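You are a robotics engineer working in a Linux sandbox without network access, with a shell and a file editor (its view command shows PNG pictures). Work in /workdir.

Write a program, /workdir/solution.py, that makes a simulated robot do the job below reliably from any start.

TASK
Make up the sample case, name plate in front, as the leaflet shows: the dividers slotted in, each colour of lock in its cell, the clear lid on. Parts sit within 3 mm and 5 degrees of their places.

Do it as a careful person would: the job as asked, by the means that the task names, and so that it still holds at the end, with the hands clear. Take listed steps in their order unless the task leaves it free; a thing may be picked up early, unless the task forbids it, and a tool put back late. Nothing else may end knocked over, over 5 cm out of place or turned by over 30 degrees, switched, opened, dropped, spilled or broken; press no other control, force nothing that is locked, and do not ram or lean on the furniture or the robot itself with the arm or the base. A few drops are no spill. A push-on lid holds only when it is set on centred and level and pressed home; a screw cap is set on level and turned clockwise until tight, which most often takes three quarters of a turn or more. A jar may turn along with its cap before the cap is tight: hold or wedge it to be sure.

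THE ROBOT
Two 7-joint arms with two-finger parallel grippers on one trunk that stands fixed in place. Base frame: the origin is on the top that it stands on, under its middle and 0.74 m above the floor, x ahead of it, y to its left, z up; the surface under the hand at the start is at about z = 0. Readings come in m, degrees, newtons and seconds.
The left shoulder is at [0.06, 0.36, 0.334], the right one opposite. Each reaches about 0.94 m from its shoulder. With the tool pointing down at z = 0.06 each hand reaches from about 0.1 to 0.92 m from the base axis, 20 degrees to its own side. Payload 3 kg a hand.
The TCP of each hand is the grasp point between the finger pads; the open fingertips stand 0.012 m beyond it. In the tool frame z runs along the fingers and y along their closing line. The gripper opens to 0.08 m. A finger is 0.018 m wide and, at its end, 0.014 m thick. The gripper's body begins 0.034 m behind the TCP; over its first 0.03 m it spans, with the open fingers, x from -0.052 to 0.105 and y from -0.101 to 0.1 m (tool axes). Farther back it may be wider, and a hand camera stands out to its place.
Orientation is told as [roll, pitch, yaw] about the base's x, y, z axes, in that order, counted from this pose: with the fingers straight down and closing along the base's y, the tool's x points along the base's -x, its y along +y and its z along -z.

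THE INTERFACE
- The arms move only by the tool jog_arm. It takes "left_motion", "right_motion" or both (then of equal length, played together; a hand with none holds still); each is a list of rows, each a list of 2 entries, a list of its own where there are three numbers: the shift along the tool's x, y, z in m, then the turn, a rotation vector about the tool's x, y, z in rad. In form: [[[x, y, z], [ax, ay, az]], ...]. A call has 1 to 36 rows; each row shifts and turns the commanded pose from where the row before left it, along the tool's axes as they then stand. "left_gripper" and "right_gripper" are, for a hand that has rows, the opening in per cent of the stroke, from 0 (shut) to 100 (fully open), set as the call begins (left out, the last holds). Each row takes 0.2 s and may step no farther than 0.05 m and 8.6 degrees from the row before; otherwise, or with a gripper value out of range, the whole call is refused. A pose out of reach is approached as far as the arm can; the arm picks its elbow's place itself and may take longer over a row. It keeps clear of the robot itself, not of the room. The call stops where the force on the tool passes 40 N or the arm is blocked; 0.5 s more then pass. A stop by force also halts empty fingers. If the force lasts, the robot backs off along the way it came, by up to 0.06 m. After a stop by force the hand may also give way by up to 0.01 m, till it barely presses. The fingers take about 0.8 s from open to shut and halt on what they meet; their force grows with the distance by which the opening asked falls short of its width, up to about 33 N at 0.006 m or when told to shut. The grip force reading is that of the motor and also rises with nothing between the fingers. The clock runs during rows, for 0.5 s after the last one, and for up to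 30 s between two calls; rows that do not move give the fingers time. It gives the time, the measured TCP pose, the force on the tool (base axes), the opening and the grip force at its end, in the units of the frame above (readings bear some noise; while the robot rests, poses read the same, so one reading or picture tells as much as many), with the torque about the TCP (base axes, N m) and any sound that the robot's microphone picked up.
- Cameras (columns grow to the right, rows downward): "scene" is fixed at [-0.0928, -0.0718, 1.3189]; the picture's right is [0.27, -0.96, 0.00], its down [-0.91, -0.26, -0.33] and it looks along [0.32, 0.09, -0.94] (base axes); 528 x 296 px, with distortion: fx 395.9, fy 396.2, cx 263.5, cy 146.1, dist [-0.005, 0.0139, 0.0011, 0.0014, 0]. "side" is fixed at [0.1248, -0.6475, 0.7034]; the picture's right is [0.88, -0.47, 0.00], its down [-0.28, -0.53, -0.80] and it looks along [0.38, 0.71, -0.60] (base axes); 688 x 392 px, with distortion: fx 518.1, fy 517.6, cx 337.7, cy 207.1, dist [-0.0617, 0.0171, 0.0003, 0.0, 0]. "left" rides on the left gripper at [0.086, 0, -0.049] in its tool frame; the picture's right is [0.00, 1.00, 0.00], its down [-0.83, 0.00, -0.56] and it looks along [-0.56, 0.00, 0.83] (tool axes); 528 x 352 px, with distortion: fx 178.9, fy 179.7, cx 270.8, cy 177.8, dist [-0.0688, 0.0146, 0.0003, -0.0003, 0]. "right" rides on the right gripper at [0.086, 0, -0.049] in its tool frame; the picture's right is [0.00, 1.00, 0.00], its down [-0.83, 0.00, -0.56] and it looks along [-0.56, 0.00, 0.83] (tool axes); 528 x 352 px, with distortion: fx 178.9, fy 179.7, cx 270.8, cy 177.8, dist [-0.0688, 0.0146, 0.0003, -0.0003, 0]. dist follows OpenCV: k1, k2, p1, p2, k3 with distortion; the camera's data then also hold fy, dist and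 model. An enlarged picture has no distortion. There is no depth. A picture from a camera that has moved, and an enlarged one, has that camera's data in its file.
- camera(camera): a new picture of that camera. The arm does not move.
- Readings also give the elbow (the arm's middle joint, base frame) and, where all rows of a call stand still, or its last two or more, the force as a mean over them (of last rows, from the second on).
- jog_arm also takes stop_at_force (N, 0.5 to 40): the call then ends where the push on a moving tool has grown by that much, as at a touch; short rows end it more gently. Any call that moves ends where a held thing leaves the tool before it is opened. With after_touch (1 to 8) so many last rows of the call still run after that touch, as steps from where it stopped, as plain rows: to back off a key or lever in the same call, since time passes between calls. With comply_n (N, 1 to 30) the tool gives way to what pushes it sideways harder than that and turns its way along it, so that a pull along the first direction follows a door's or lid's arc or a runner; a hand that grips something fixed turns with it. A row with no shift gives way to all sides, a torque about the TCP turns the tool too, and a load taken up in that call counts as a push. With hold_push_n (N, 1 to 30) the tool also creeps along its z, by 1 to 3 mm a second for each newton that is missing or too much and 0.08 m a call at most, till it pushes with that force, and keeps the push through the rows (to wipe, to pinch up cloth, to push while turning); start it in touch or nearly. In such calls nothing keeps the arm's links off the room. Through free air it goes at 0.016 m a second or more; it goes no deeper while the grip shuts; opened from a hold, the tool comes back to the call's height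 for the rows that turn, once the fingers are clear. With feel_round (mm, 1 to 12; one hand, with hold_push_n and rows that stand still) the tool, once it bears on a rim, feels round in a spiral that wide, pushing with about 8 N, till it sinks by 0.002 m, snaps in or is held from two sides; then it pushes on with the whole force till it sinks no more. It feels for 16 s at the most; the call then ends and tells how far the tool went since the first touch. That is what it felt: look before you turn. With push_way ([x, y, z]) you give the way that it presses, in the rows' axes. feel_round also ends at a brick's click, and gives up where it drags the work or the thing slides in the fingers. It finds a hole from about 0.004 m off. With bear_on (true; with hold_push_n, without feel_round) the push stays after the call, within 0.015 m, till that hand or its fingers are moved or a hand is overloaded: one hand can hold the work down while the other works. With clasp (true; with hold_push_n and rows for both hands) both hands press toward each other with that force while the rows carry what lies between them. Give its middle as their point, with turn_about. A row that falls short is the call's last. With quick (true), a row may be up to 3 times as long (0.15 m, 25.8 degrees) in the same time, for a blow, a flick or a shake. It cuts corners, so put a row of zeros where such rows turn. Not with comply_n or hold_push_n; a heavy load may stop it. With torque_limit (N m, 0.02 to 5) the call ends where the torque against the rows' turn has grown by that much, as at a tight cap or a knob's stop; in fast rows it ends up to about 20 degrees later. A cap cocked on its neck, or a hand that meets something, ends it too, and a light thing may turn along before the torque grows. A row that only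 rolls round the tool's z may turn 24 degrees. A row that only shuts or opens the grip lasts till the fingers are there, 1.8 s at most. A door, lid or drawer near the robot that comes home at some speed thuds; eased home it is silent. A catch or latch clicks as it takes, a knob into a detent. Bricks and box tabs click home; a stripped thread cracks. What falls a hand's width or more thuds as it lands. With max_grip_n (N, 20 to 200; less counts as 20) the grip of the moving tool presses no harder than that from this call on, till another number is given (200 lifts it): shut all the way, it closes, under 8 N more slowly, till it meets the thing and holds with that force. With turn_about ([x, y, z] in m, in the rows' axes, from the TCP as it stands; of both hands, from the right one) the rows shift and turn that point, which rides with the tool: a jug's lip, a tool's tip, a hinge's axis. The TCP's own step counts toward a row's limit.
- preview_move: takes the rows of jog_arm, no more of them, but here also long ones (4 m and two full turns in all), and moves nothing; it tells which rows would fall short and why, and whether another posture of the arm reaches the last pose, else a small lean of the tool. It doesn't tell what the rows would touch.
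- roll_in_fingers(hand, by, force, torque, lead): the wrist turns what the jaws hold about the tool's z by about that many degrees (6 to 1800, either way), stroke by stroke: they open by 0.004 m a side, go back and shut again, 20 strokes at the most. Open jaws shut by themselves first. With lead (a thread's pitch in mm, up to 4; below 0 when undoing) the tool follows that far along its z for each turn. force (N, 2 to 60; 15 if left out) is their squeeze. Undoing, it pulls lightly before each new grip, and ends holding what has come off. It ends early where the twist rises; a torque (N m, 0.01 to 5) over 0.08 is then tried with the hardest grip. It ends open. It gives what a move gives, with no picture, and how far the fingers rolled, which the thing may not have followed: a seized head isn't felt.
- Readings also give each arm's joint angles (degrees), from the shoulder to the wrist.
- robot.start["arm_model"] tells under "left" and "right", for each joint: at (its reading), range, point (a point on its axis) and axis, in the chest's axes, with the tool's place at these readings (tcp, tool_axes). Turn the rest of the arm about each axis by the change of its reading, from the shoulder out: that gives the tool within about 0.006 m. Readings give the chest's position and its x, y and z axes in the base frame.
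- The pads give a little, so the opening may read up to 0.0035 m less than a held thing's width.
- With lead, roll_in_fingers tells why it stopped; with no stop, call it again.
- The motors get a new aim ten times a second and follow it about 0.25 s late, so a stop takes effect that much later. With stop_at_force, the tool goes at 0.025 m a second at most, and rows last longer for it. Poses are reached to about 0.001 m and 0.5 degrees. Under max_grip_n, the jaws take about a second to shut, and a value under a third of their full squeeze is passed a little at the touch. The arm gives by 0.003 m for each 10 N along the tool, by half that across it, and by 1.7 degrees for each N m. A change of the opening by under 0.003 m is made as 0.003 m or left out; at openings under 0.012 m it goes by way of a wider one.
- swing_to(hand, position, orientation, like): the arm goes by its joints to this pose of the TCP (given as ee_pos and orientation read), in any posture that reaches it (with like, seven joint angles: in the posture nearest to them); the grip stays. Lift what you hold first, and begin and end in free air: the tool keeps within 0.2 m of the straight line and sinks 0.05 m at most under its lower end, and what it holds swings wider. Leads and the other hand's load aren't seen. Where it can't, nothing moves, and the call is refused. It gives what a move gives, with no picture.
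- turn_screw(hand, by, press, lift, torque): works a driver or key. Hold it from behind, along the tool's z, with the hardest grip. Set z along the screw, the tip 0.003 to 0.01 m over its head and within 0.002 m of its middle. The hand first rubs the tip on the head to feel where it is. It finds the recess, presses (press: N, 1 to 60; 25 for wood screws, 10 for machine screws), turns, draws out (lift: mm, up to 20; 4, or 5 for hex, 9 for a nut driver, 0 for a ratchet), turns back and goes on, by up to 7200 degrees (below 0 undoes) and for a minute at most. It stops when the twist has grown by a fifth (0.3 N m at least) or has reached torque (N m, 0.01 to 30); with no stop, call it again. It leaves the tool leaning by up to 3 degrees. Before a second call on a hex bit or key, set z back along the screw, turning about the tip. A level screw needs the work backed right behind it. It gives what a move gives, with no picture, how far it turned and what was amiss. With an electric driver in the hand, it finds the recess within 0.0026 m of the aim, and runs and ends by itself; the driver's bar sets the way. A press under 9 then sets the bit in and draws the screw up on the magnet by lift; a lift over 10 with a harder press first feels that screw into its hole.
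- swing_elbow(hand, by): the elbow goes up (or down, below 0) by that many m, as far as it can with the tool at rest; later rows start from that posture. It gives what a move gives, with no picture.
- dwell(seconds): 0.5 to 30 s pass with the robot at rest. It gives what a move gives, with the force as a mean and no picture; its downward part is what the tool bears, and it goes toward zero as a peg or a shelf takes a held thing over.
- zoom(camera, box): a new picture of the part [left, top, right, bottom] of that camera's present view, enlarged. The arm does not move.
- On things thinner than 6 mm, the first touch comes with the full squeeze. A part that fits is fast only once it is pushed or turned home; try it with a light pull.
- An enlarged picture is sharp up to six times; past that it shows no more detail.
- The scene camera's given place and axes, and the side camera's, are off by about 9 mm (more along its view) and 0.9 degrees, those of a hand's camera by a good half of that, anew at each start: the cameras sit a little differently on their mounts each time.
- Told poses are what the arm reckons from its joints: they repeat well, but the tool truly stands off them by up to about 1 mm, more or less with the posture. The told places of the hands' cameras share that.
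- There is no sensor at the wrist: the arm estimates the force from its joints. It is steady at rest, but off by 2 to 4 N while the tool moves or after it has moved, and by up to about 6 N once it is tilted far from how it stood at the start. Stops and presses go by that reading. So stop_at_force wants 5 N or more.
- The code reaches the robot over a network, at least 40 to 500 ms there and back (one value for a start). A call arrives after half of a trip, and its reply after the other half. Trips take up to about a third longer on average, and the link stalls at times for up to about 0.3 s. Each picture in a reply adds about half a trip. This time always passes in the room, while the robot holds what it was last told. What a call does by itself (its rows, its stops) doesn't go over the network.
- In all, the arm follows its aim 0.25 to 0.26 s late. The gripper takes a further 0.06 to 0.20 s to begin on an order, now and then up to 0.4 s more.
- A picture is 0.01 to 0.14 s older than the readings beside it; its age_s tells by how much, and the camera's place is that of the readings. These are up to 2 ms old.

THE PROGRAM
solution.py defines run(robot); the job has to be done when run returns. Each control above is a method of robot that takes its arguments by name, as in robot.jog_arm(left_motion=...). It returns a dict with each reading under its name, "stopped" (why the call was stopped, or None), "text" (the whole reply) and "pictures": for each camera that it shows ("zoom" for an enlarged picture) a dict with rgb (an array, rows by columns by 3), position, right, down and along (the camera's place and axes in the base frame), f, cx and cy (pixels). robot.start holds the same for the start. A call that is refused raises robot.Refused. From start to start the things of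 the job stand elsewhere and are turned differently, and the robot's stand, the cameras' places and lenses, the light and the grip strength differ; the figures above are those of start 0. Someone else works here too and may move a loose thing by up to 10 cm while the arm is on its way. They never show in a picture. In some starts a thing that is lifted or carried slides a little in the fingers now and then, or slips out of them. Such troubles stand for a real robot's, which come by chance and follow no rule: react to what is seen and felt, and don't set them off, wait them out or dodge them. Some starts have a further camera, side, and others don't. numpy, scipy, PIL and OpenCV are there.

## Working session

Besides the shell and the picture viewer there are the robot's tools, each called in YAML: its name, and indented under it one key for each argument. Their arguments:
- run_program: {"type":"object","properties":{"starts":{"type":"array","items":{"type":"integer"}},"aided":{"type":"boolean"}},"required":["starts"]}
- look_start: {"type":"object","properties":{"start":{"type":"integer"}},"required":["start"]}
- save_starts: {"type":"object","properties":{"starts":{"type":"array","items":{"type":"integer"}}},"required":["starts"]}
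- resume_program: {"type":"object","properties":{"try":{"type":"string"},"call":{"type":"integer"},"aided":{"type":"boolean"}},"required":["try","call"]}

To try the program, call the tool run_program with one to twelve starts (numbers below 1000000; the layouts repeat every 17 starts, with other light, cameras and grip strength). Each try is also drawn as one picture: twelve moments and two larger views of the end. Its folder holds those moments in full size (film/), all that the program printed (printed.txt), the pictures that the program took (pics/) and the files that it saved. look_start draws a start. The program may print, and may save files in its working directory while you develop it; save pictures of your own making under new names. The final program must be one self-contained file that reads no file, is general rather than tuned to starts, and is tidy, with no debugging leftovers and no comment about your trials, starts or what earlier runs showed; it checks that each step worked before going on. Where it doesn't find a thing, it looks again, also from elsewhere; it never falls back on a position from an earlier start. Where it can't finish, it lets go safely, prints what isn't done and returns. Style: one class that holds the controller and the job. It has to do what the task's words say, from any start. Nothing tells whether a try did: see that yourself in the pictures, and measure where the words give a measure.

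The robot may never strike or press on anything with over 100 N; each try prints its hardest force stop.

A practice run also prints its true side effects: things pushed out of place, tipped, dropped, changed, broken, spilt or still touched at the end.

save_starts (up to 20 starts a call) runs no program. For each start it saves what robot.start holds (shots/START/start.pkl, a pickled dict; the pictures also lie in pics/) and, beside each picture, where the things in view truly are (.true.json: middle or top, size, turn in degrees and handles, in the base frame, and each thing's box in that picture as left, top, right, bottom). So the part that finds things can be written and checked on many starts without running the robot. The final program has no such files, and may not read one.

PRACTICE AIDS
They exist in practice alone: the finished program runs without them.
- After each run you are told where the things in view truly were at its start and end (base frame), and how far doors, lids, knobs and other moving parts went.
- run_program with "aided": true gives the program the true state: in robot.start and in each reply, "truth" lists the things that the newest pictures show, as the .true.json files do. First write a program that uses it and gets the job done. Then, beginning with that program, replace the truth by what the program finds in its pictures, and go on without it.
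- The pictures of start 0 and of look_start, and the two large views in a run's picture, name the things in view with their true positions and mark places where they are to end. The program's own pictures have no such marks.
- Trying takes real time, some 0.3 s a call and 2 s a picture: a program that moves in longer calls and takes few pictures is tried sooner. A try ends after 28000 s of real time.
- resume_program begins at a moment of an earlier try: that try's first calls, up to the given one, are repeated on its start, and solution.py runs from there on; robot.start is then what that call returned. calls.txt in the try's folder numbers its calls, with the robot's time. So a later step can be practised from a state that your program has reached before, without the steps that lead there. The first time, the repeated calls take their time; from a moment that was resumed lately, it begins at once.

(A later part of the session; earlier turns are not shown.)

```bash
cd /workdir; cat src/head.py src/const.py src/geom.py src/vision.py
```

```text
"""Makes up the sample case: dividers slotted in, each lock in its cell, the lid on.

Lengths are in metres, angles in degrees, poses are 4 x 4 matrices in the base frame.
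A hand's frame has the TCP at its origin, z up the fingers, y along their closing
line and x away from the hand's camera. A thing's frame has its origin in the middle
of its underside. Its x points away from the name plate (case, lid), along the strip
(divider), toward the long divider (rack) or toward the plunger (lock).
"""
import itertools
from contextlib import suppress
from functools import partial
from types import SimpleNamespace

import cv2
import numpy as np
from scipy.ndimage import gaussian_filter1d, maximum_filter1d
from scipy.optimize import least_squares
from scipy.spatial.transform import Rotation

inv, norm = np.linalg.inv, np.linalg.norm

# The robot.
SIDE = {"left": 1, "right": -1}
SHOULDER = np.array([0.06, 0.36])
WRIST_MIDDLE = -45.0
TO_TOOL = np.array([-1.0, 1.0, -1.0])
CAMERA = np.array([[0, 0.82659, 0.5628, -0.086], [1, 0, 0, 0],
                   [0, 0.5628, -0.82659, 0.049], [0, 0, 0, 1]])
STROKE, EMPTY, FINGERTIP = 0.08, 0.0009, 0.012

# The parts, as half sizes and heights.
CASE, RIM, LINING = (0.070, 0.098), (0.066, 0.094), (0.060, 0.088)
CASE_TOP, LEDGE, FLOOR = 0.038, 0.031, 0.006
SLOT_PITCH, ROW_OFFSET = 0.04475, 0.03075
LONG, SHORT, STRIP, STRIP_TOP = 0.0915, 0.0635, 0.0015, 0.024
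RACK, RACK_TOP = (0.056, 0.040), 0.005
LID, LID_FRAME, LID_TOP, PANE_TOP, KNOB_TOP = (0.063, 0.091), 0.004, 0.0042, 0.0032, 0.023
LOCK_TOP, LOCK_SIDE_TOP, LOCK_MIDDLE = 0.0184, 0.028, -0.0045
LOCK_FOOTPRINT = [[(-0.0236, -0.013, -1), (0.0236, 0.013, 1)]]
LOCK_X = np.array([-23.6, -22.1, -20.1, -16.6, -11.6, -5.6, 0.4, 6.4, 12.4]) / 1000
LOCK_HALF_WIDTH = np.array([7.9, 10.1, 11.7, 13.2, 14.3, 14.8, 14.5, 13.4, 11.3]) / 1000
LOCK_HALF_HEIGHT = np.array([6.5, 8.0, 8.7, 9.1, 9.2, 9.2, 9.2, 9.0, 8.2]) / 1000

RACK_SLOTS = (-0.048, -0.016, 0.016, 0.048)
HUES = {"red": 0, "orange": 21, "yellow": 47, "green": 133, "blue": 225, "purple": 267}

# What the leaflet shows, as seen from the name plate: the back row, then the front row.
PLAN = ("red", "orange", "yellow", "green", "blue", "purple", "white", "black")

# The leaflets lean back behind the parts, and a wall stands behind them.
LEAFLET_SLOPE, LEAFLET_DEPTH = 0.53, 0.17

# How the hands work.
HAND_OUTLINE = np.array([(x, side * y, z) for side in (1, -1) for x, y, z in (
    (0.046, 0.012, 0.034), (0.012, 0.096, 0.034), (-0.012, 0.096, 0.034), (-0.105, 0.03, 0.034),
    (0.03, 0.055, 0.034), (-0.06, 0.05, 0.034), (0.009, 0.033, -FINGERTIP),
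    (0.06, 0.04, 0.11), (0.06, 0.04, 0.2), (0.05, 0.05, 0.3), (-0.05, 0.05, 0.3))])
CRUISE, LID_CRUISE, HOVER, PRESS = 0.075, 0.13, 0.056, 0.0025
READY, PARKED = (0.54, -55, 0.13), (0.38, 30, 0.34)
LOOKOUTS = ((0.39, -0.06), (0.39, 0.2), (0.28, 0.08), (0.28, -0.15), (0.3, 0.33), (0.39, -0.3))


# ---------------------------------------------------------------- geometry

def frame(x=0.0, y=0.0, z=0.0, yaw=0.0, pitch=0.0, roll=0.0):
    pose = np.eye(4)
    pose[:3, :3] = Rotation.from_euler("xyz", [roll, pitch, yaw], degrees=True).as_matrix()
    pose[:3, 3] = x, y, z
    return pose


def place(pose, points):
    return np.asarray(points, float) @ pose[:3, :3].T + pose[:3, 3]


def wrap(angle, period=360.0):
    return (angle + period / 2) % period - period / 2


def yaw_of(pose):
    return np.degrees(np.arctan2(pose[1, 0], pose[0, 0]))


def tilt_of(pose):
    return np.degrees(np.arccos(np.clip(pose[2, 2], -1, 1)))


def level(pose, z=0.0):
    return frame(pose[0, 3], pose[1, 3], z, yaw_of(pose))


def raised(pose, dz):
    return frame(z=dz) @ pose


def apart(a, b):
    """The distance and the angle between two poses."""
    turn = Rotation.from_matrix(a[:3, :3].T @ b[:3, :3])
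    return norm(a[:3, 3] - b[:3, 3]), np.degrees(turn.magnitude())


def near(a, b, distance, angle=180):
    return bool(np.all(np.less_equal(apart(a, b), (distance, angle))))


def straight(a, b, step):
    """Poses that lead from a to b in a straight line."""
    distance, angle = apart(a, b)
    count = int(max(distance / step, angle / min(8.0, step * 800))) + 1
    turn = Rotation.from_matrix(a[:3, :3].T @ b[:3, :3]).as_rotvec()
    poses = []
    for share in np.arange(1, count + 1) / count:
        pose = np.eye(4)
        pose[:3, :3] = a[:3, :3] @ Rotation.from_rotvec(turn * share).as_matrix()
        pose[:3, 3] = a[:3, 3] + share * (b[:3, 3] - a[:3, 3])
        poses.append(pose)
    return poses


def polar(hand, pose):
    """Radius and bearing from the shoulder, height, wrist turn, pitch and roll."""
    dx, dy = pose[:2, 3] - SHOULDER * [1, SIDE[hand]]
    bearing = np.degrees(np.arctan2(dy, dx))
    roll, pitch, yaw = Rotation.from_matrix(pose[:3, :3]).as_euler("xyz", degrees=True)
    wrist = wrap(SIDE[hand] * (yaw - bearing) - WRIST_MIDDLE) + WRIST_MIDDLE
    return np.array([np.hypot(dx, dy), bearing, pose[2, 3], wrist, pitch, roll])


def from_polar(hand, radius, bearing, z, wrist, pitch, roll):
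    x, y = SHOULDER * [1, SIDE[hand]] + frame(yaw=bearing)[:2, 0] * radius
    return frame(x, y, z, bearing + SIDE[hand] * wrist, pitch, roll)


# ---------------------------------------------------------------- pictures

def project(view, points):
    local = place(inv(view.eye), points)
    return local[..., :2] / np.maximum(local[..., 2:], 1e-3) * view.f + view.centre


def sample(image, pixels, outside=None):
    border = cv2.BORDER_REPLICATE if outside is None else cv2.BORDER_CONSTANT
    return cv2.remap(image, pixels.astype(np.float32), None, cv2.INTER_LINEAR,
                     borderMode=border, borderValue=outside or 0)


def ramp(value, zero, one):
    return np.clip((value - zero) / (one - zero), 0, 1).astype(np.float32)


def table_colour(rgb):
    """The colour of the grey table, which fills much of a wide picture."""
    pixels = cv2.blur(rgb, (5, 5))[::3, ::3].reshape(-1, 3)
    colour = np.median(pixels, 0)
    for limit in (0.25, 0.12, 0.06):
        shade = pixels / colour
        tint = np.ptp(shade, axis=1) / (shade.max(1) + 1e-3) + (shade.max(1) < 0.5)
        colour = np.median(pixels[tint <= max(limit, np.quantile(tint, 0.1))], 0)
    return colour


def hsv(rgb):
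    return cv2.split(cv2.cvtColor(cv2.GaussianBlur(rgb, (0, 0), 0.8), cv2.COLOR_RGB2HSV))


def hidden(points, eye, boxes):
    """Which points the boxes (lowest and highest corner) hide from the eye."""
    boxes = np.asarray(boxes, float)
    ray = (eye - points + 1e-12)[:, None]
    a = (boxes[:, 0] + 2e-4 - points[:, None]) / ray
    b = (boxes[:, 1] - 2e-4 - points[:, None]) / ray
    enter, leave = np.minimum(a, b).max(2), np.maximum(a, b).min(2)
    return ((enter < leave) & (leave > 0) & (enter < 1)).any(1)


def hand_boxes(opening):
    """The fingertips, the fingers above them and the gripper's body."""
    boxes = [[(-0.026, -0.102, 0.036), (0.052, 0.102, 0.13)]]
    for x, inner, outer, low, high in ((0.0095, 0, 0.0147, -FINGERTIP, 0.007),
                                       (0.0105, 0.008, 0.022, 0.007, 0.016),
                                       (0.011, 0.012, 0.036, 0.016, 0.036)):
        for side in (1, -1):
            y = sorted(side * (opening / 2 + np.array([inner, outer])))
            boxes.append([(-x, y[0], low), (x, y[1], high)])
    return np.array(boxes)


def in_sight(view, points):
    """Which points lie in the picture and behind none of the view's screens."""
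    pixels = project(view, points)
    seen = ((pixels > 3) & (pixels < np.array(view.rgb.shape[1::-1]) - 4)).all(1)
    for pose, boxes in view.screens:
        seen &= ~hidden(place(inv(pose), points), place(inv(pose), view.eye[:3, 3]), boxes)
    return seen


# ---------------------------------------------------------------- edge models
# A model gives, for an eye in the thing's frame, rows of a point and the edge's way there.

def stroke(corners, spacing=0.005, closed=False):
    corners = np.asarray(corners, float)
    ends = np.roll(corners, -1, 0)
    rows = []
    for a, b in zip(corners, ends if closed else ends[:-1]):
        count = max(1, round(norm(b - a) / spacing))
        shares = (np.arange(count)[:, None] + 0.5) / count
        rows.append(np.c_[a + shares * (b - a), np.tile((b - a) / norm(b - a), (count, 1))])
    return np.vstack(rows)


def rectangle(half, z, spacing=0.005):
    x, y = half
    return stroke([(x, -y, z), (x, y, z), (-x, y, z), (-x, -y, z)], spacing, True)


def circle(x, radius, z, count):
    turn = np.linspace(0, 2 * np.pi, count, endpoint=False)
    cos, sin = np.cos(turn), np.sin(turn)
    return np.c_[x + radius * cos, radius * sin, 0 * turn + z, -sin, cos, 0 * turn]


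def reverse(rows):
    return rows * [1, 1, 1, -1, -1, -1]


def carried(model, pose):
    """The model of a thing that has this pose in another frame."""
    def rows(eye):
        points, ways = np.hsplit(model(place(inv(pose), eye)), 2)
        return np.c_[place(pose, points), ways @ pose[:3, :3].T]

    return rows


def case_walls():
    (x, y), boxes = CASE, []
    for (a, b), top in ((RIM, CASE_TOP), (LINING, LEDGE)):
        boxes += [[(-x, -y, 0), (x, -b, top)], [(-x, b, 0), (x, y, top)],
                  [(-x, -y, 0), (-a, y, top)], [(a, -y, 0), (x, y, top)]]
    return boxes


def case_outline(eye):
    corners = itertools.product((-CASE[0], CASE[0]), (-CASE[1], CASE[1]), (0, CASE_TOP))
    return outline(np.array(list(corners)), eye, 0.005)


def case_model(eye):
    rows = np.vstack([rectangle(CASE, CASE_TOP, 0.005), rectangle(RIM, CASE_TOP, 0.008),
                      rectangle(LINING, LEDGE, 0.008), rectangle(CASE, 0.0005, 0.008)])
    return rows[~hidden(rows[:, :3], eye, case_walls())]


def lid_model(eye):
    """Both borders of the brass frame."""
    inner = reverse(rectangle(np.subtract(LID, LID_FRAME), LID_TOP))
    return np.vstack([rectangle(LID, LID_TOP), inner])


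def divider_top(half):
    """The bright upper face of a divider, but for a border that a narrow side face blurs."""
    cuts = [k * SLOT_PITCH + side for k in (-1, 0, 1) for side in (-0.0033, 0.0033)]
    ends = [-half] + (cuts if half == LONG else []) + [half]
    rows, z = [], STRIP_TOP
    for a, b in zip(ends[::2], ends[1::2]):
        rows += [stroke([(a, -STRIP, z), (b, -STRIP, z)], 0.003),
                 stroke([(b, STRIP, z), (a, STRIP, z)], 0.003),
                 stroke([(b, -0.0005, z), (b, 0.0005, z)], 0.0002 if b == half else 0.001),
                 stroke([(a, 0.0005, z), (a, -0.0005, z)], 0.0002 if a == -half else 0.001)]
    rows = np.vstack(rows)

    def model(eye):
        slant = np.cross(eye - rows[:, :3], rows[:, 3:])[:, 2] / (eye[2] - z)
        return rows[(slant < 0.008) | (slant > 0.15) | (rows[:, 3] == 0)]

    return model


def divider_outline(half):
    corners = np.array(list(itertools.product((-half, half), (-STRIP, STRIP), (0, STRIP_TOP))))
    return lambda eye: outline(corners, eye, 0.001)


def outline(corners, eye, spacing):
    """The outline of a convex body."""
    ahead = (corners.mean(0) - eye) / norm(corners.mean(0) - eye)
    across = np.linalg.svd(ahead[None])[2][1]
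    flat = (corners - eye) @ np.c_[across, np.cross(across, ahead)]
    flat /= ((corners - eye) @ ahead)[:, None]
    flat *= norm(corners.mean(0) - eye)
    order = cv2.convexHull((flat * 1000).astype(np.float32), returnPoints=False)[:, 0]
    order = np.r_[order, order[0]]
    length = np.r_[0, np.cumsum(norm(np.diff(flat[order], axis=0), axis=1))]
    at = np.arange(spacing / 2, length[-1], spacing)
    ways = np.diff(corners[order], axis=0)[np.searchsorted(length, at) - 1]
    points = [np.interp(at, length, column) for column in corners[order].T]
    return np.c_[np.transpose(points), ways / norm(ways, axis=1)[:, None]]


# How a divider lies on its face, and how a lock stands on its side.
LYING = frame(0, STRIP_TOP / 2, STRIP, roll=90)
ON_SIDE = frame(0, LOCK_TOP / 2, LOCK_SIDE_TOP / 2, roll=90)


def lock_body(points):
    """Below 1 for points inside the lock's rounded body."""
    x, y, z = np.moveaxis(points, -1, 0)
    width = np.interp(x, LOCK_X, LOCK_HALF_WIDTH, 1e-6, 1e-6)
    height = np.interp(x, LOCK_X, LOCK_HALF_HEIGHT, 1e-6, 1e-6)
    return abs(y / width) ** 3.5 + abs((z - 0.009) / height) ** 3.5


def lock_corners():
    """Corners of the lock's body and of its plunger."""
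    turn = np.linspace(0, 2 * np.pi, 28, endpoint=False)[:, None]
    up = np.sign(np.sin(turn)) * abs(np.sin(turn)) ** (2 / 3.5)
    out = np.sign(np.cos(turn)) * (1 - abs(up) ** 3.5) ** (1 / 3.5)
    body = np.dstack([LOCK_X + 0 * turn, LOCK_HALF_WIDTH * out, 0.009 + LOCK_HALF_HEIGHT * up])
    plunger = [(x, side * y, 0.009 + 0.0052 * z) for side in (1, -1) for z in (-1, 1)
               for x, y in ((0.01, 0.0068), (0.021, 0.0068), (0.023, 0.0055), (0.0237, 0.001))]
    return body.reshape(-1, 3), np.array(plunger)


def lock_model(eye):
    """The outlines of the lock's body and plunger, the plunger's window and the cord hole."""
    body, plunger = lock_corners()
    rim = outline(body, eye, 0.0012)
    rim = rim[~hidden(rim[:, :3] * 2 - eye, eye, [[plunger.min(0), plunger.max(0)]])]
    window = reverse(rectangle((0.0025, 0.0044), 0.0142, 0.002)) + [0.0175, 0, 0, 0, 0, 0]
    nose = np.vstack([outline(plunger, eye, 0.0012), window])
    rays = (eye - nose[:, :3]) / norm(eye - nose[:, :3], axis=1)[:, None]
    passed = nose[:, None, :3] + rays[:, None] * np.linspace(-0.04, 0.04, 81)[:, None]
    hole = reverse(circle(0.003, 0.0045, 0.018, 20))
    return np.vstack([rim, nose[lock_body(passed).min(1) > 1], hole])


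# ---------------------------------------------------------------- fitting models to pictures
# A change of pose is a shift along and a turn about the thing's own x, y and z.

def changed(pose, change):
    step = np.eye(4)
    step[:3, :3] = Rotation.from_rotvec(change[3:], degrees=True).as_matrix()
    step[:3, 3] = change[:3]
    return pose @ step


def drawn(view, model, pose):
    """The model's points in sight, their pixels, normals and motion per change of pose."""
    rows = model(place(inv(pose), view.eye[:3, 3]))
    rows = rows[in_sight(view, place(pose, rows[:, :3]))]
    points = rows[:, :3]
    pixels = project(view, place(pose, points))
    ways = project(view, place(pose, points + 1e-4 * rows[:, 3:])) - pixels
    normals = np.c_[ways[:, 1], -ways[:, 0]] / (norm(ways, axis=1)[:, None] + 1e-12)
    motion = [(project(view, place(changed(pose, change), points)) - pixels) / change.sum()
              for change in np.diag([1e-5] * 3 + [1e-2] * 3)]
    return points, pixels, normals, np.stack(motion, -1)


def pixels_per_mm(view, pose):
    return view.f / max(place(inv(view.eye), pose[:3, 3])[2], 0.03) / 1000


def nearest_edges(view, pixels, normals, reach, shade=None):
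    """How far along each normal the picture has an edge, and whether it has one.

    With a shade (a picture of one channel), only edges at which that rises count.
    """
    steps = np.arange(-reach - 3, reach + 3.01, 0.5)
    lines = pixels[:, None] + steps[:, None] * normals[:, None]
    along = normals[:, None, ::-1] * [1, -1]
    image = view.rgb if shade is None else shade
    profile = np.mean([sample(image, lines + k * along) for k in range(-2, 3)], 0)
    slope = 2 * gaussian_filter1d(profile, 1.6, axis=1, order=1)
    if shade is None:
        slope = np.sqrt((slope ** 2).mean(2)) / (profile.mean((1, 2))[:, None] + 0.15)
    peak = (slope == maximum_filter1d(slope, 3, axis=1)) & (abs(steps) <= reach) & (slope > 0.012)
    merit = peak * np.minimum(slope, 0.15) * np.exp(-(steps / reach) ** 2)
    row, best = np.arange(len(pixels)), np.clip(merit.argmax(1), 1, len(steps) - 2)
    a, b, c = (slope[row, best + k] for k in (-1, 0, 1))
    between = np.clip(0.25 * (a - c) / (a - 2 * b + c - 1e-9), -0.5, 0.5)
    return steps[best] + between, merit.max(1) > 0


def sweep(view, model, pose, spread, shade=None):
    """The pose within the spread at which the model lies best on the picture's edges."""
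    _, pixels, normals, motion = drawn(view, model, pose)
    if len(pixels) < 12:
        return pose
    blur = max(0.8, 0.45 * pixels_per_mm(view, pose))
    image = cv2.GaussianBlur(np.log(view.rgb + 0.15) if shade is None else shade, (0, 0), blur)
    gx, gy = (cv2.Sobel(image, -1, k, 1 - k, ksize=1) * blur for k in (1, 0))
    nx, ny = normals.T
    if shade is None:
        field = np.dstack([(gx * gx).mean(2), (gx * gy).mean(2), (gy * gy).mean(2)])
        weights = np.float32(np.c_[nx * nx, 2 * nx * ny, ny * ny])
    else:
        field, weights = np.dstack([gx, gy]), np.float32(normals)
    speeds = np.quantile(abs(np.einsum("ni,nik->nk", normals, motion)), 0.97, axis=0)
    counts = np.asarray(spread) * speeds / (1.8 * blur)
    while np.prod(2 * np.round(counts) + 1) > 60000:
        counts *= 0.95
    axes = [np.linspace(-s, s, 2 * n + 1) if n else [0] for s, n in zip(spread, map(round, counts))]
    changes = np.array(list(itertools.product(*axes)), np.float32)
    scores = []
    for part in np.array_split(changes, len(changes) // 4000 + 1):
        moved = np.float32(pixels) + np.tensordot(part, np.float32(motion), (1, 2))
        slope = np.maximum(np.einsum("cni,ni->cn", sample(field, moved, 0), weights), 0)
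        slope = np.sqrt(slope) if shade is None else slope
        scores.append((slope / (slope + 0.12)).mean(1))
    return changed(pose, changes[np.concatenate(scores).argmax()].astype(float))


def fit(view, model, pose, spread, shade=None, loose=0):
    """The model's pose in the picture, and the share of its edges found there.

    The pose is sought within the spread; loose adds freedom for the fine fit alone.
    """
    pose = sweep(view, model, pose, spread, shade)
    scale = pixels_per_mm(view, pose)
    stiffness = 1 / (np.add(spread, loose) + 1e-7) ** 2
    close, total, share = max(0.7 if shade is None else 1.1, 0.35 * scale), np.zeros(6), 0.0
    for reach in (1.5, 1.5, 1.2, 1.0, 0.8, 0.8, 0.8):
        _, pixels, normals, motion = drawn(view, model, pose)
        if len(pixels) < 12:
            return pose, 0.0
        offsets, found = nearest_edges(view, pixels, normals, max(2.0, reach * scale), shade)
        slopes = np.einsum("ni,nik->nk", normals, motion)
        change = np.zeros(6)
        for _ in range(4):
            weights = found / (close ** 2 / 2 + (offsets - slopes @ change) ** 2)
            change = np.linalg.solve(slopes.T * weights @ slopes + np.diag(stiffness),
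                                     slopes.T * weights @ offsets - stiffness * total)
        pose, total = changed(pose, change), total + change
        share = np.mean(found & (abs(offsets - slopes @ change) < close))
    return pose, share


def on_table(shift, turn, height=0.0):
    """The spread of a thing that stays level."""
    return np.array([shift, shift, height, 0, 0, turn])


def solve_mount(views, poses):
    """The camera's mount and the case's pose that explain all views, and the worst misfit."""
    marks = np.array([(x * CASE[0], y * CASE[1], CASE_TOP) for x in (1, -1) for y in (1, -1)])
    seen = [project(view, place(pose, marks)) for view, pose in zip(views, poses)]

    def unpack(values):
        return (changed(CAMERA, values[:6] * ([0.001] * 3 + [1] * 3)),
                level(poses[0]) @ frame(*values[6:8] / 1000, yaw=values[8]))

    def misfit(values):
        mount, case = unpack(values)
        tried = [SimpleNamespace(eye=v.hand @ mount, f=v.f, centre=v.centre) for v in views]
        errors = [project(v, place(case, marks)) - pixels for v, pixels in zip(tried, seen)]
        return np.r_[np.ravel(errors), values[:6] * ([0.02] * 3 + [1.0] * 3)]

    result = least_squares(misfit, np.zeros(9))
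    return *unpack(result.x), abs(result.fun[:-6]).max()
```

```bash
cd /workdir; cat src/find.py
```

```text
# ---------------------------------------------------------------- finding things
# A shade tells for each pixel, from 0 to 1, how much it looks like some material.

def wood(view, deep=0.3):
    hue, saturation, _ = hsv(view.rgb)
    return ramp(abs(wrap(hue - 28)), 30, 20) * ramp(saturation, 0.1, deep)


def brass(view):
    hue, saturation, _ = hsv(view.rgb)
    return ramp(hue, 30, 35) * ramp(hue, 70, 62) * ramp(saturation, 0.1, 0.4)


def pale(view):
    return np.log(view.rgb.min(2) + 0.15)


def dye(view, colour):
    hue, saturation, value = hsv(view.rgb)
    if colour == "black":
        return ramp(value, 0.7, 0.5) * ramp(saturation, 0.3, 0.2)
    if colour == "white":
        size = int(pixels_per_mm(view, level(view.hand)) * 36) + 1
        ground = cv2.morphologyEx(value, cv2.MORPH_OPEN, np.ones((size, size)))
        return ramp(value / np.maximum(ground, 0.85), 1.1, 1.3) * ramp(saturation, 0.2, 0.12)
    depth = (0.45, 0.7) if colour == "orange" else (0.12, 0.28)
    return ramp(abs(wrap(hue - HUES[colour])), 14, 8) * ramp(saturation * value, *depth)


def plan_view(view, image, around, reach, z, grain):
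    """The image as seen from above at the height z, and the place of each of its pixels."""
    steps = np.arange(-round(reach / grain), round(reach / grain) + 1) * grain
    x, y = np.meshgrid(around[0] + steps, around[1] + steps, indexing="ij")
    points = np.dstack([x, y, 0 * x + z])
    seen = in_sight(view, points.reshape(-1, 3)).reshape(x.shape)
    return sample(image, project(view, points), 0) * seen, points


def scan(view, shade, z, pattern, yaws, grain=0.002, area=None):
    """Scores and poses of the best matches of a pattern of rectangles (sign, x, half sizes)."""
    around, reach = area or view.area
    radius = max(np.hypot(abs(x) + a, b) for _, x, a, b in pattern)
    plan, points = plan_view(view, shade, around, reach + radius, z, grain)
    grid = plan_view(view, shade, (0, 0), radius, 0, grain)[1]
    scores = []
    for yaw in yaws:
        u, v, _ = np.moveaxis(place(frame(yaw=-yaw), grid), -1, 0)
        kernel = 0 * u
        for sign, x, a, b in pattern:
            cover = ramp(np.minimum(a - abs(u - x), b - abs(v)), -grain / 2, grain / 2)
            kernel += cover * (sign - kernel)
        kernel /= np.where(kernel > 0, kernel[kernel > 0].sum(), -kernel[kernel < 0].sum())
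        scores.append(cv2.filter2D(plan, -1, np.float32(kernel)))
    turns = np.asarray(yaws)[np.argmax(scores, 0)]
    scores = np.max(scores, 0) * (abs(points[..., :2] - around[:2]).max(2) <= reach)
    matches = []
    while len(matches) < 8 and scores.max() > 0.2:
        best = np.unravel_index(scores.argmax(), scores.shape)
        matches.append((scores[best], frame(*points[best][:2], yaw=turns[best])))
        scores[norm(points - points[best], axis=2) < 0.7 * radius] = 0
    return matches


def fit_case(view, pose, spread, loose=0):
    """The case's pose, and how well wood ends at the worse of its two pairs of sides."""
    pose = fit(view, case_outline, pose, spread, wood(view), loose)[0]
    pose = fit(view, case_model, pose, [0.002, 0.002, 0.004, 0, 0, 0], loose=spread + loose)[0]
    _, pixels, normals, motion = drawn(view, case_outline, pose)
    if len(pixels) < 12:
        return pose, 0.0
    step = normals * max(2.5, 2 * pixels_per_mm(view, pose))
    inside, outside = sample(wood(view, 0.7), np.array([pixels + step, pixels - step]))
    weights = np.einsum("ni,nik->nk", normals, motion)[:, :2] ** 2 + 1e-9
    weights /= weights.sum(1, keepdims=True)
    return pose, min((inside > 0.05 + 1.5 * outside) @ weights / np.maximum(weights.sum(0), 15))


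def fit_lid(view, pose, spread, loose=0, model=lid_model):
    pose = sweep(view, model, pose, spread, brass(view))
    yellowness = view.rgb[..., 1] - view.rgb[..., 2]
    return fit(view, model, pose, np.zeros(6), yellowness, np.add(spread, loose))


def fit_held_lid(view, held):
    """The lid's pose in the hand: its knob may swivel and slide between the pads."""
    model = carried(lid_model, held)
    first = best_of(fit_lid(view, view.hand @ frame(pitch=pitch), [0.004, 0, 0.004, 0, 0, 4],
                            [0, 0.0005, 0, 3, 3, 0], model) for pitch in range(-48, 49, 4))
    second = fit_lid(view, first[0], [0.003, 0, 0.003, 5, 2, 3], [0, 0.0005, 0, 0, 0, 0], model)
    pose, share = best_of([first, second])
    return inv(view.hand) @ pose @ held, share


def fit_lock_in_cell(view, goal):
    return best_of(fit(view, lock_model, goal @ frame(yaw=yaw), on_table(0.008, 10))
                   for yaw in (0, -18, 18))


def colour_patch(view, pose, half, colour):
    """The middle, in the pose's frame, of a broad patch of that colour in the case, or None."""
    red, _, blue = cv2.split(cv2.blur(view.rgb, (5, 5)))
    _, saturation, value = hsv(view.rgb)
    grey = (blue > 0.92 * red) & (saturation < 0.4) & ((value > 0.62) == (colour == "white"))
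    shade = dye(view, colour) if colour in HUES else np.float32(grey)
    plan, points = plan_view(view, shade, pose[:2, 3], norm(half), FLOOR + LOCK_TOP, 0.001)
    points = place(inv(pose), points)
    inside = (abs(points[..., :2]) < half).all(2)
    depth = cv2.distanceTransform(np.uint8((plan > 0.3) & inside), cv2.DIST_L2, 3)
    return points[depth > 0.7 * depth.max()].mean(0) if depth.max() > 6 else None


def fit_divider(view, half, pose, spread, loose=0):
    return fit(view, divider_top(half), pose, spread, pale(view), loose)


def best_of(fits):
    return max(fits, key=lambda found: found[1], default=(None, 0.0))


def find_case(view, height):
    pattern = [(-1, 0, 0.086, 0.114), (1, 0, *CASE), (0.2, 0, 0.052, 0.080)]
    matches = [match for yaws in (range(-45, 45, 3), range(45, 135, 3))
               for match in scan(view, wood(view), 0.025, pattern, yaws, 0.003)[:2]]
    return best_of(fit_case(view, pose, on_table(0.025, 8, height)) for _, pose in matches)


def find_lid(view):
    pattern = [(sign, 0, LID[0] + out, LID[1] + out)
               for sign, out in ((-1, 0.006), (1, 0.001), (-1, -0.005), (0, -0.01))]
    matches = scan(view, brass(view), LID_TOP, pattern, np.arange(-90, 90, 2))
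    return best_of(fit_lid(view, pose, on_table(0.006, 3)) for _, pose in matches[:2])


def rack_slot(rack, x):
    return rack @ frame(x, 0, RACK_TOP, 90)


def find_rack(view):
    """The rack with the dividers in it (half length and pose), and how well these fit."""
    pattern = [(-1, 0, 0.070, 0.056), (1, 0, *RACK)]
    fits = []
    for _, rack in scan(view, wood(view), RACK_TOP, pattern, range(-90, 90, 3))[:3]:
        dividers, shares = [], [0.0]
        for x in RACK_SLOTS:
            for half in (LONG, SHORT):
                pose, share = fit_divider(view, half, rack_slot(rack, x), [0.02, 0.01, 0, 0, 0, 8])
                if share > 0.8:
                    dividers.append((half, pose))
                    shares.append(share)
                    break
        fits.append(((rack, dividers), sum(shares)))
    return best_of(fits)


def pale_strips(view, half, breadth, heights, count):
    """Poses at which a pale strip of those half sizes shows, at any of the heights."""
    pattern = [(-1, 0, half + 0.008, breadth + 0.008), (1, 0, half, breadth)]
    shade = ramp(view.rgb.min(2), 0.9, 1.2)
    return [raised(pose, z) for z in heights
            for _, pose in scan(view, shade, z, pattern, range(0, 180, 2))[:count]]


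def standing_dividers(view, half):
    """Poses and merits of what looks like a divider on its edge."""
    return [fit_divider(view, half, raised(top, -STRIP_TOP), on_table(0.008, 2, 0.014))
            for top in pale_strips(view, half, STRIP, (STRIP_TOP, 0.05), 8)]


def lying_dividers(view, half):
    """Poses and merits of what looks like a divider on its face; its notch tells the way up."""
    model, shade, fits = carried(divider_outline(half), LYING), pale(view), []
    x, y = np.meshgrid(np.linspace(-0.008, 0.008, 33), np.linspace(0.003, 0.009, 7))
    notch = np.dstack([x, -y if half == LONG else y, 0 * x + 2 * STRIP])
    for guess in pale_strips(view, half, STRIP_TOP / 2, (0.003, 0.03), 3):
        pose, share = best_of(fit(view, model, guess @ frame(pitch=pitch), on_table(0.012, 2, 0.014),
                                  shade, [0, 0, 0, 2, 6, 0]) for pitch in (0, 12, -12))
        for way in (pose, pose @ frame(yaw=180)):
            profile = sample(shade, project(view, place(way, notch))).mean(0)
            fits.append((way @ LYING, share * np.tanh((np.median(profile) - profile.min()) / 0.1)))
    return fits


def find_lock(view, colour):
    """The pose and the merit of what looks most like that lock, lying flat or on its side."""
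    pattern = [(-1, 0, 0.031, 0.022), (1, -0.0055, 0.018, 0.011), (1, -0.004, 0.013, 0.014),
               (1, 0.017, 0.0065, 0.0068)]
    shade, fits = dye(view, colour), []
    matches = scan(view, shade, 0.01, pattern, range(0, 360, 10))[:5]
    stances = (frame(), 1.0), (ON_SIDE, 0.85)
    for (score, pose), (stance, weight) in itertools.product(matches, stances):
        model = carried(lock_model, stance)
        guesses = [fit(view, model, pose @ turn, on_table(0.006, 14), shade)[0]
                   for turn in (frame(), frame(-0.006, yaw=180))]
        pose, share = best_of(fit(view, model, guess, on_table(0.002, 6)) for guess in guesses)
        fits.append((pose @ stance, weight * share * min(1.0, score / 0.55)))
    return best_of(fits)


def find_leaflet(*views):
    """The foot of the leaning leaflets: the nearest long, thin, dark line across the table."""
    pattern = [(-1, 0, 0.014, 0.16), (0, 0.004, 0.007, 0.16), (1, 0, 0.0015, 0.16)]
    matches = []
    for view in views:
        _, saturation, value = hsv(view.rgb)
        line = cv2.morphologyEx(np.log(value + 0.1), cv2.MORPH_BLACKHAT, np.ones((5, 5)))
        plain = cv2.erode(ramp(saturation, 0.25, 0.15) * ramp(value, 0.4, 0.5), np.ones((7, 7)))
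        matches += scan(view, ramp(line, 0.01, 0.06) * plain, 0, pattern,
                        np.arange(-12, 12.1, 0.75), area=(view.eye[:2, 3] + [0.2, 0], 0.22))
    best = max([score for score, _ in matches], default=0)
    return min([pose for score, pose in matches if score > max(0.35, 0.75 * best)],
               key=lambda pose: pose[0, 3], default=None)


def plate_seen(view, case):
    """How much brass shows in the middle of the wall that the pose takes for the front."""
    if place(inv(case), view.eye[:3, 3])[0] > -CASE[0] - 0.01:
        return 0.0
    y, z = np.meshgrid(np.linspace(-0.018, 0.018, 19), np.linspace(0.008, 0.03, 12))
    pixels = project(view, place(case, np.dstack([0 * y - CASE[0] - 0.001, y, z])))
    return float(sample(brass(view), pixels, 0).mean())


def things_round(view, lock):
    """Points on whatever stands near a lock, from a picture taken straight above it."""
    _, saturation, value = hsv(view.rgb)
    taken = (saturation > 0.3) | (value < 0.5) | (dye(view, "white") > 0.6)
    plan, points = plan_view(view, np.float32(taken), lock[:2, 3], 0.085, 0.009, 0.001)
    x, y, _ = np.moveaxis(place(inv(lock), points), -1, 0)
    taken = np.uint8((plan > 0.5) & ((abs(x) > 0.027) | (abs(y) > 0.0175)))
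    taken = cv2.morphologyEx(taken, cv2.MORPH_OPEN, np.ones((3, 3)))
    border = taken > cv2.erode(taken, np.ones((3, 3)))
    return np.vstack([points[border][::2], points[::6, ::6][taken[::6, ::6] > 0]]) + [0, 0, 0.006]
```

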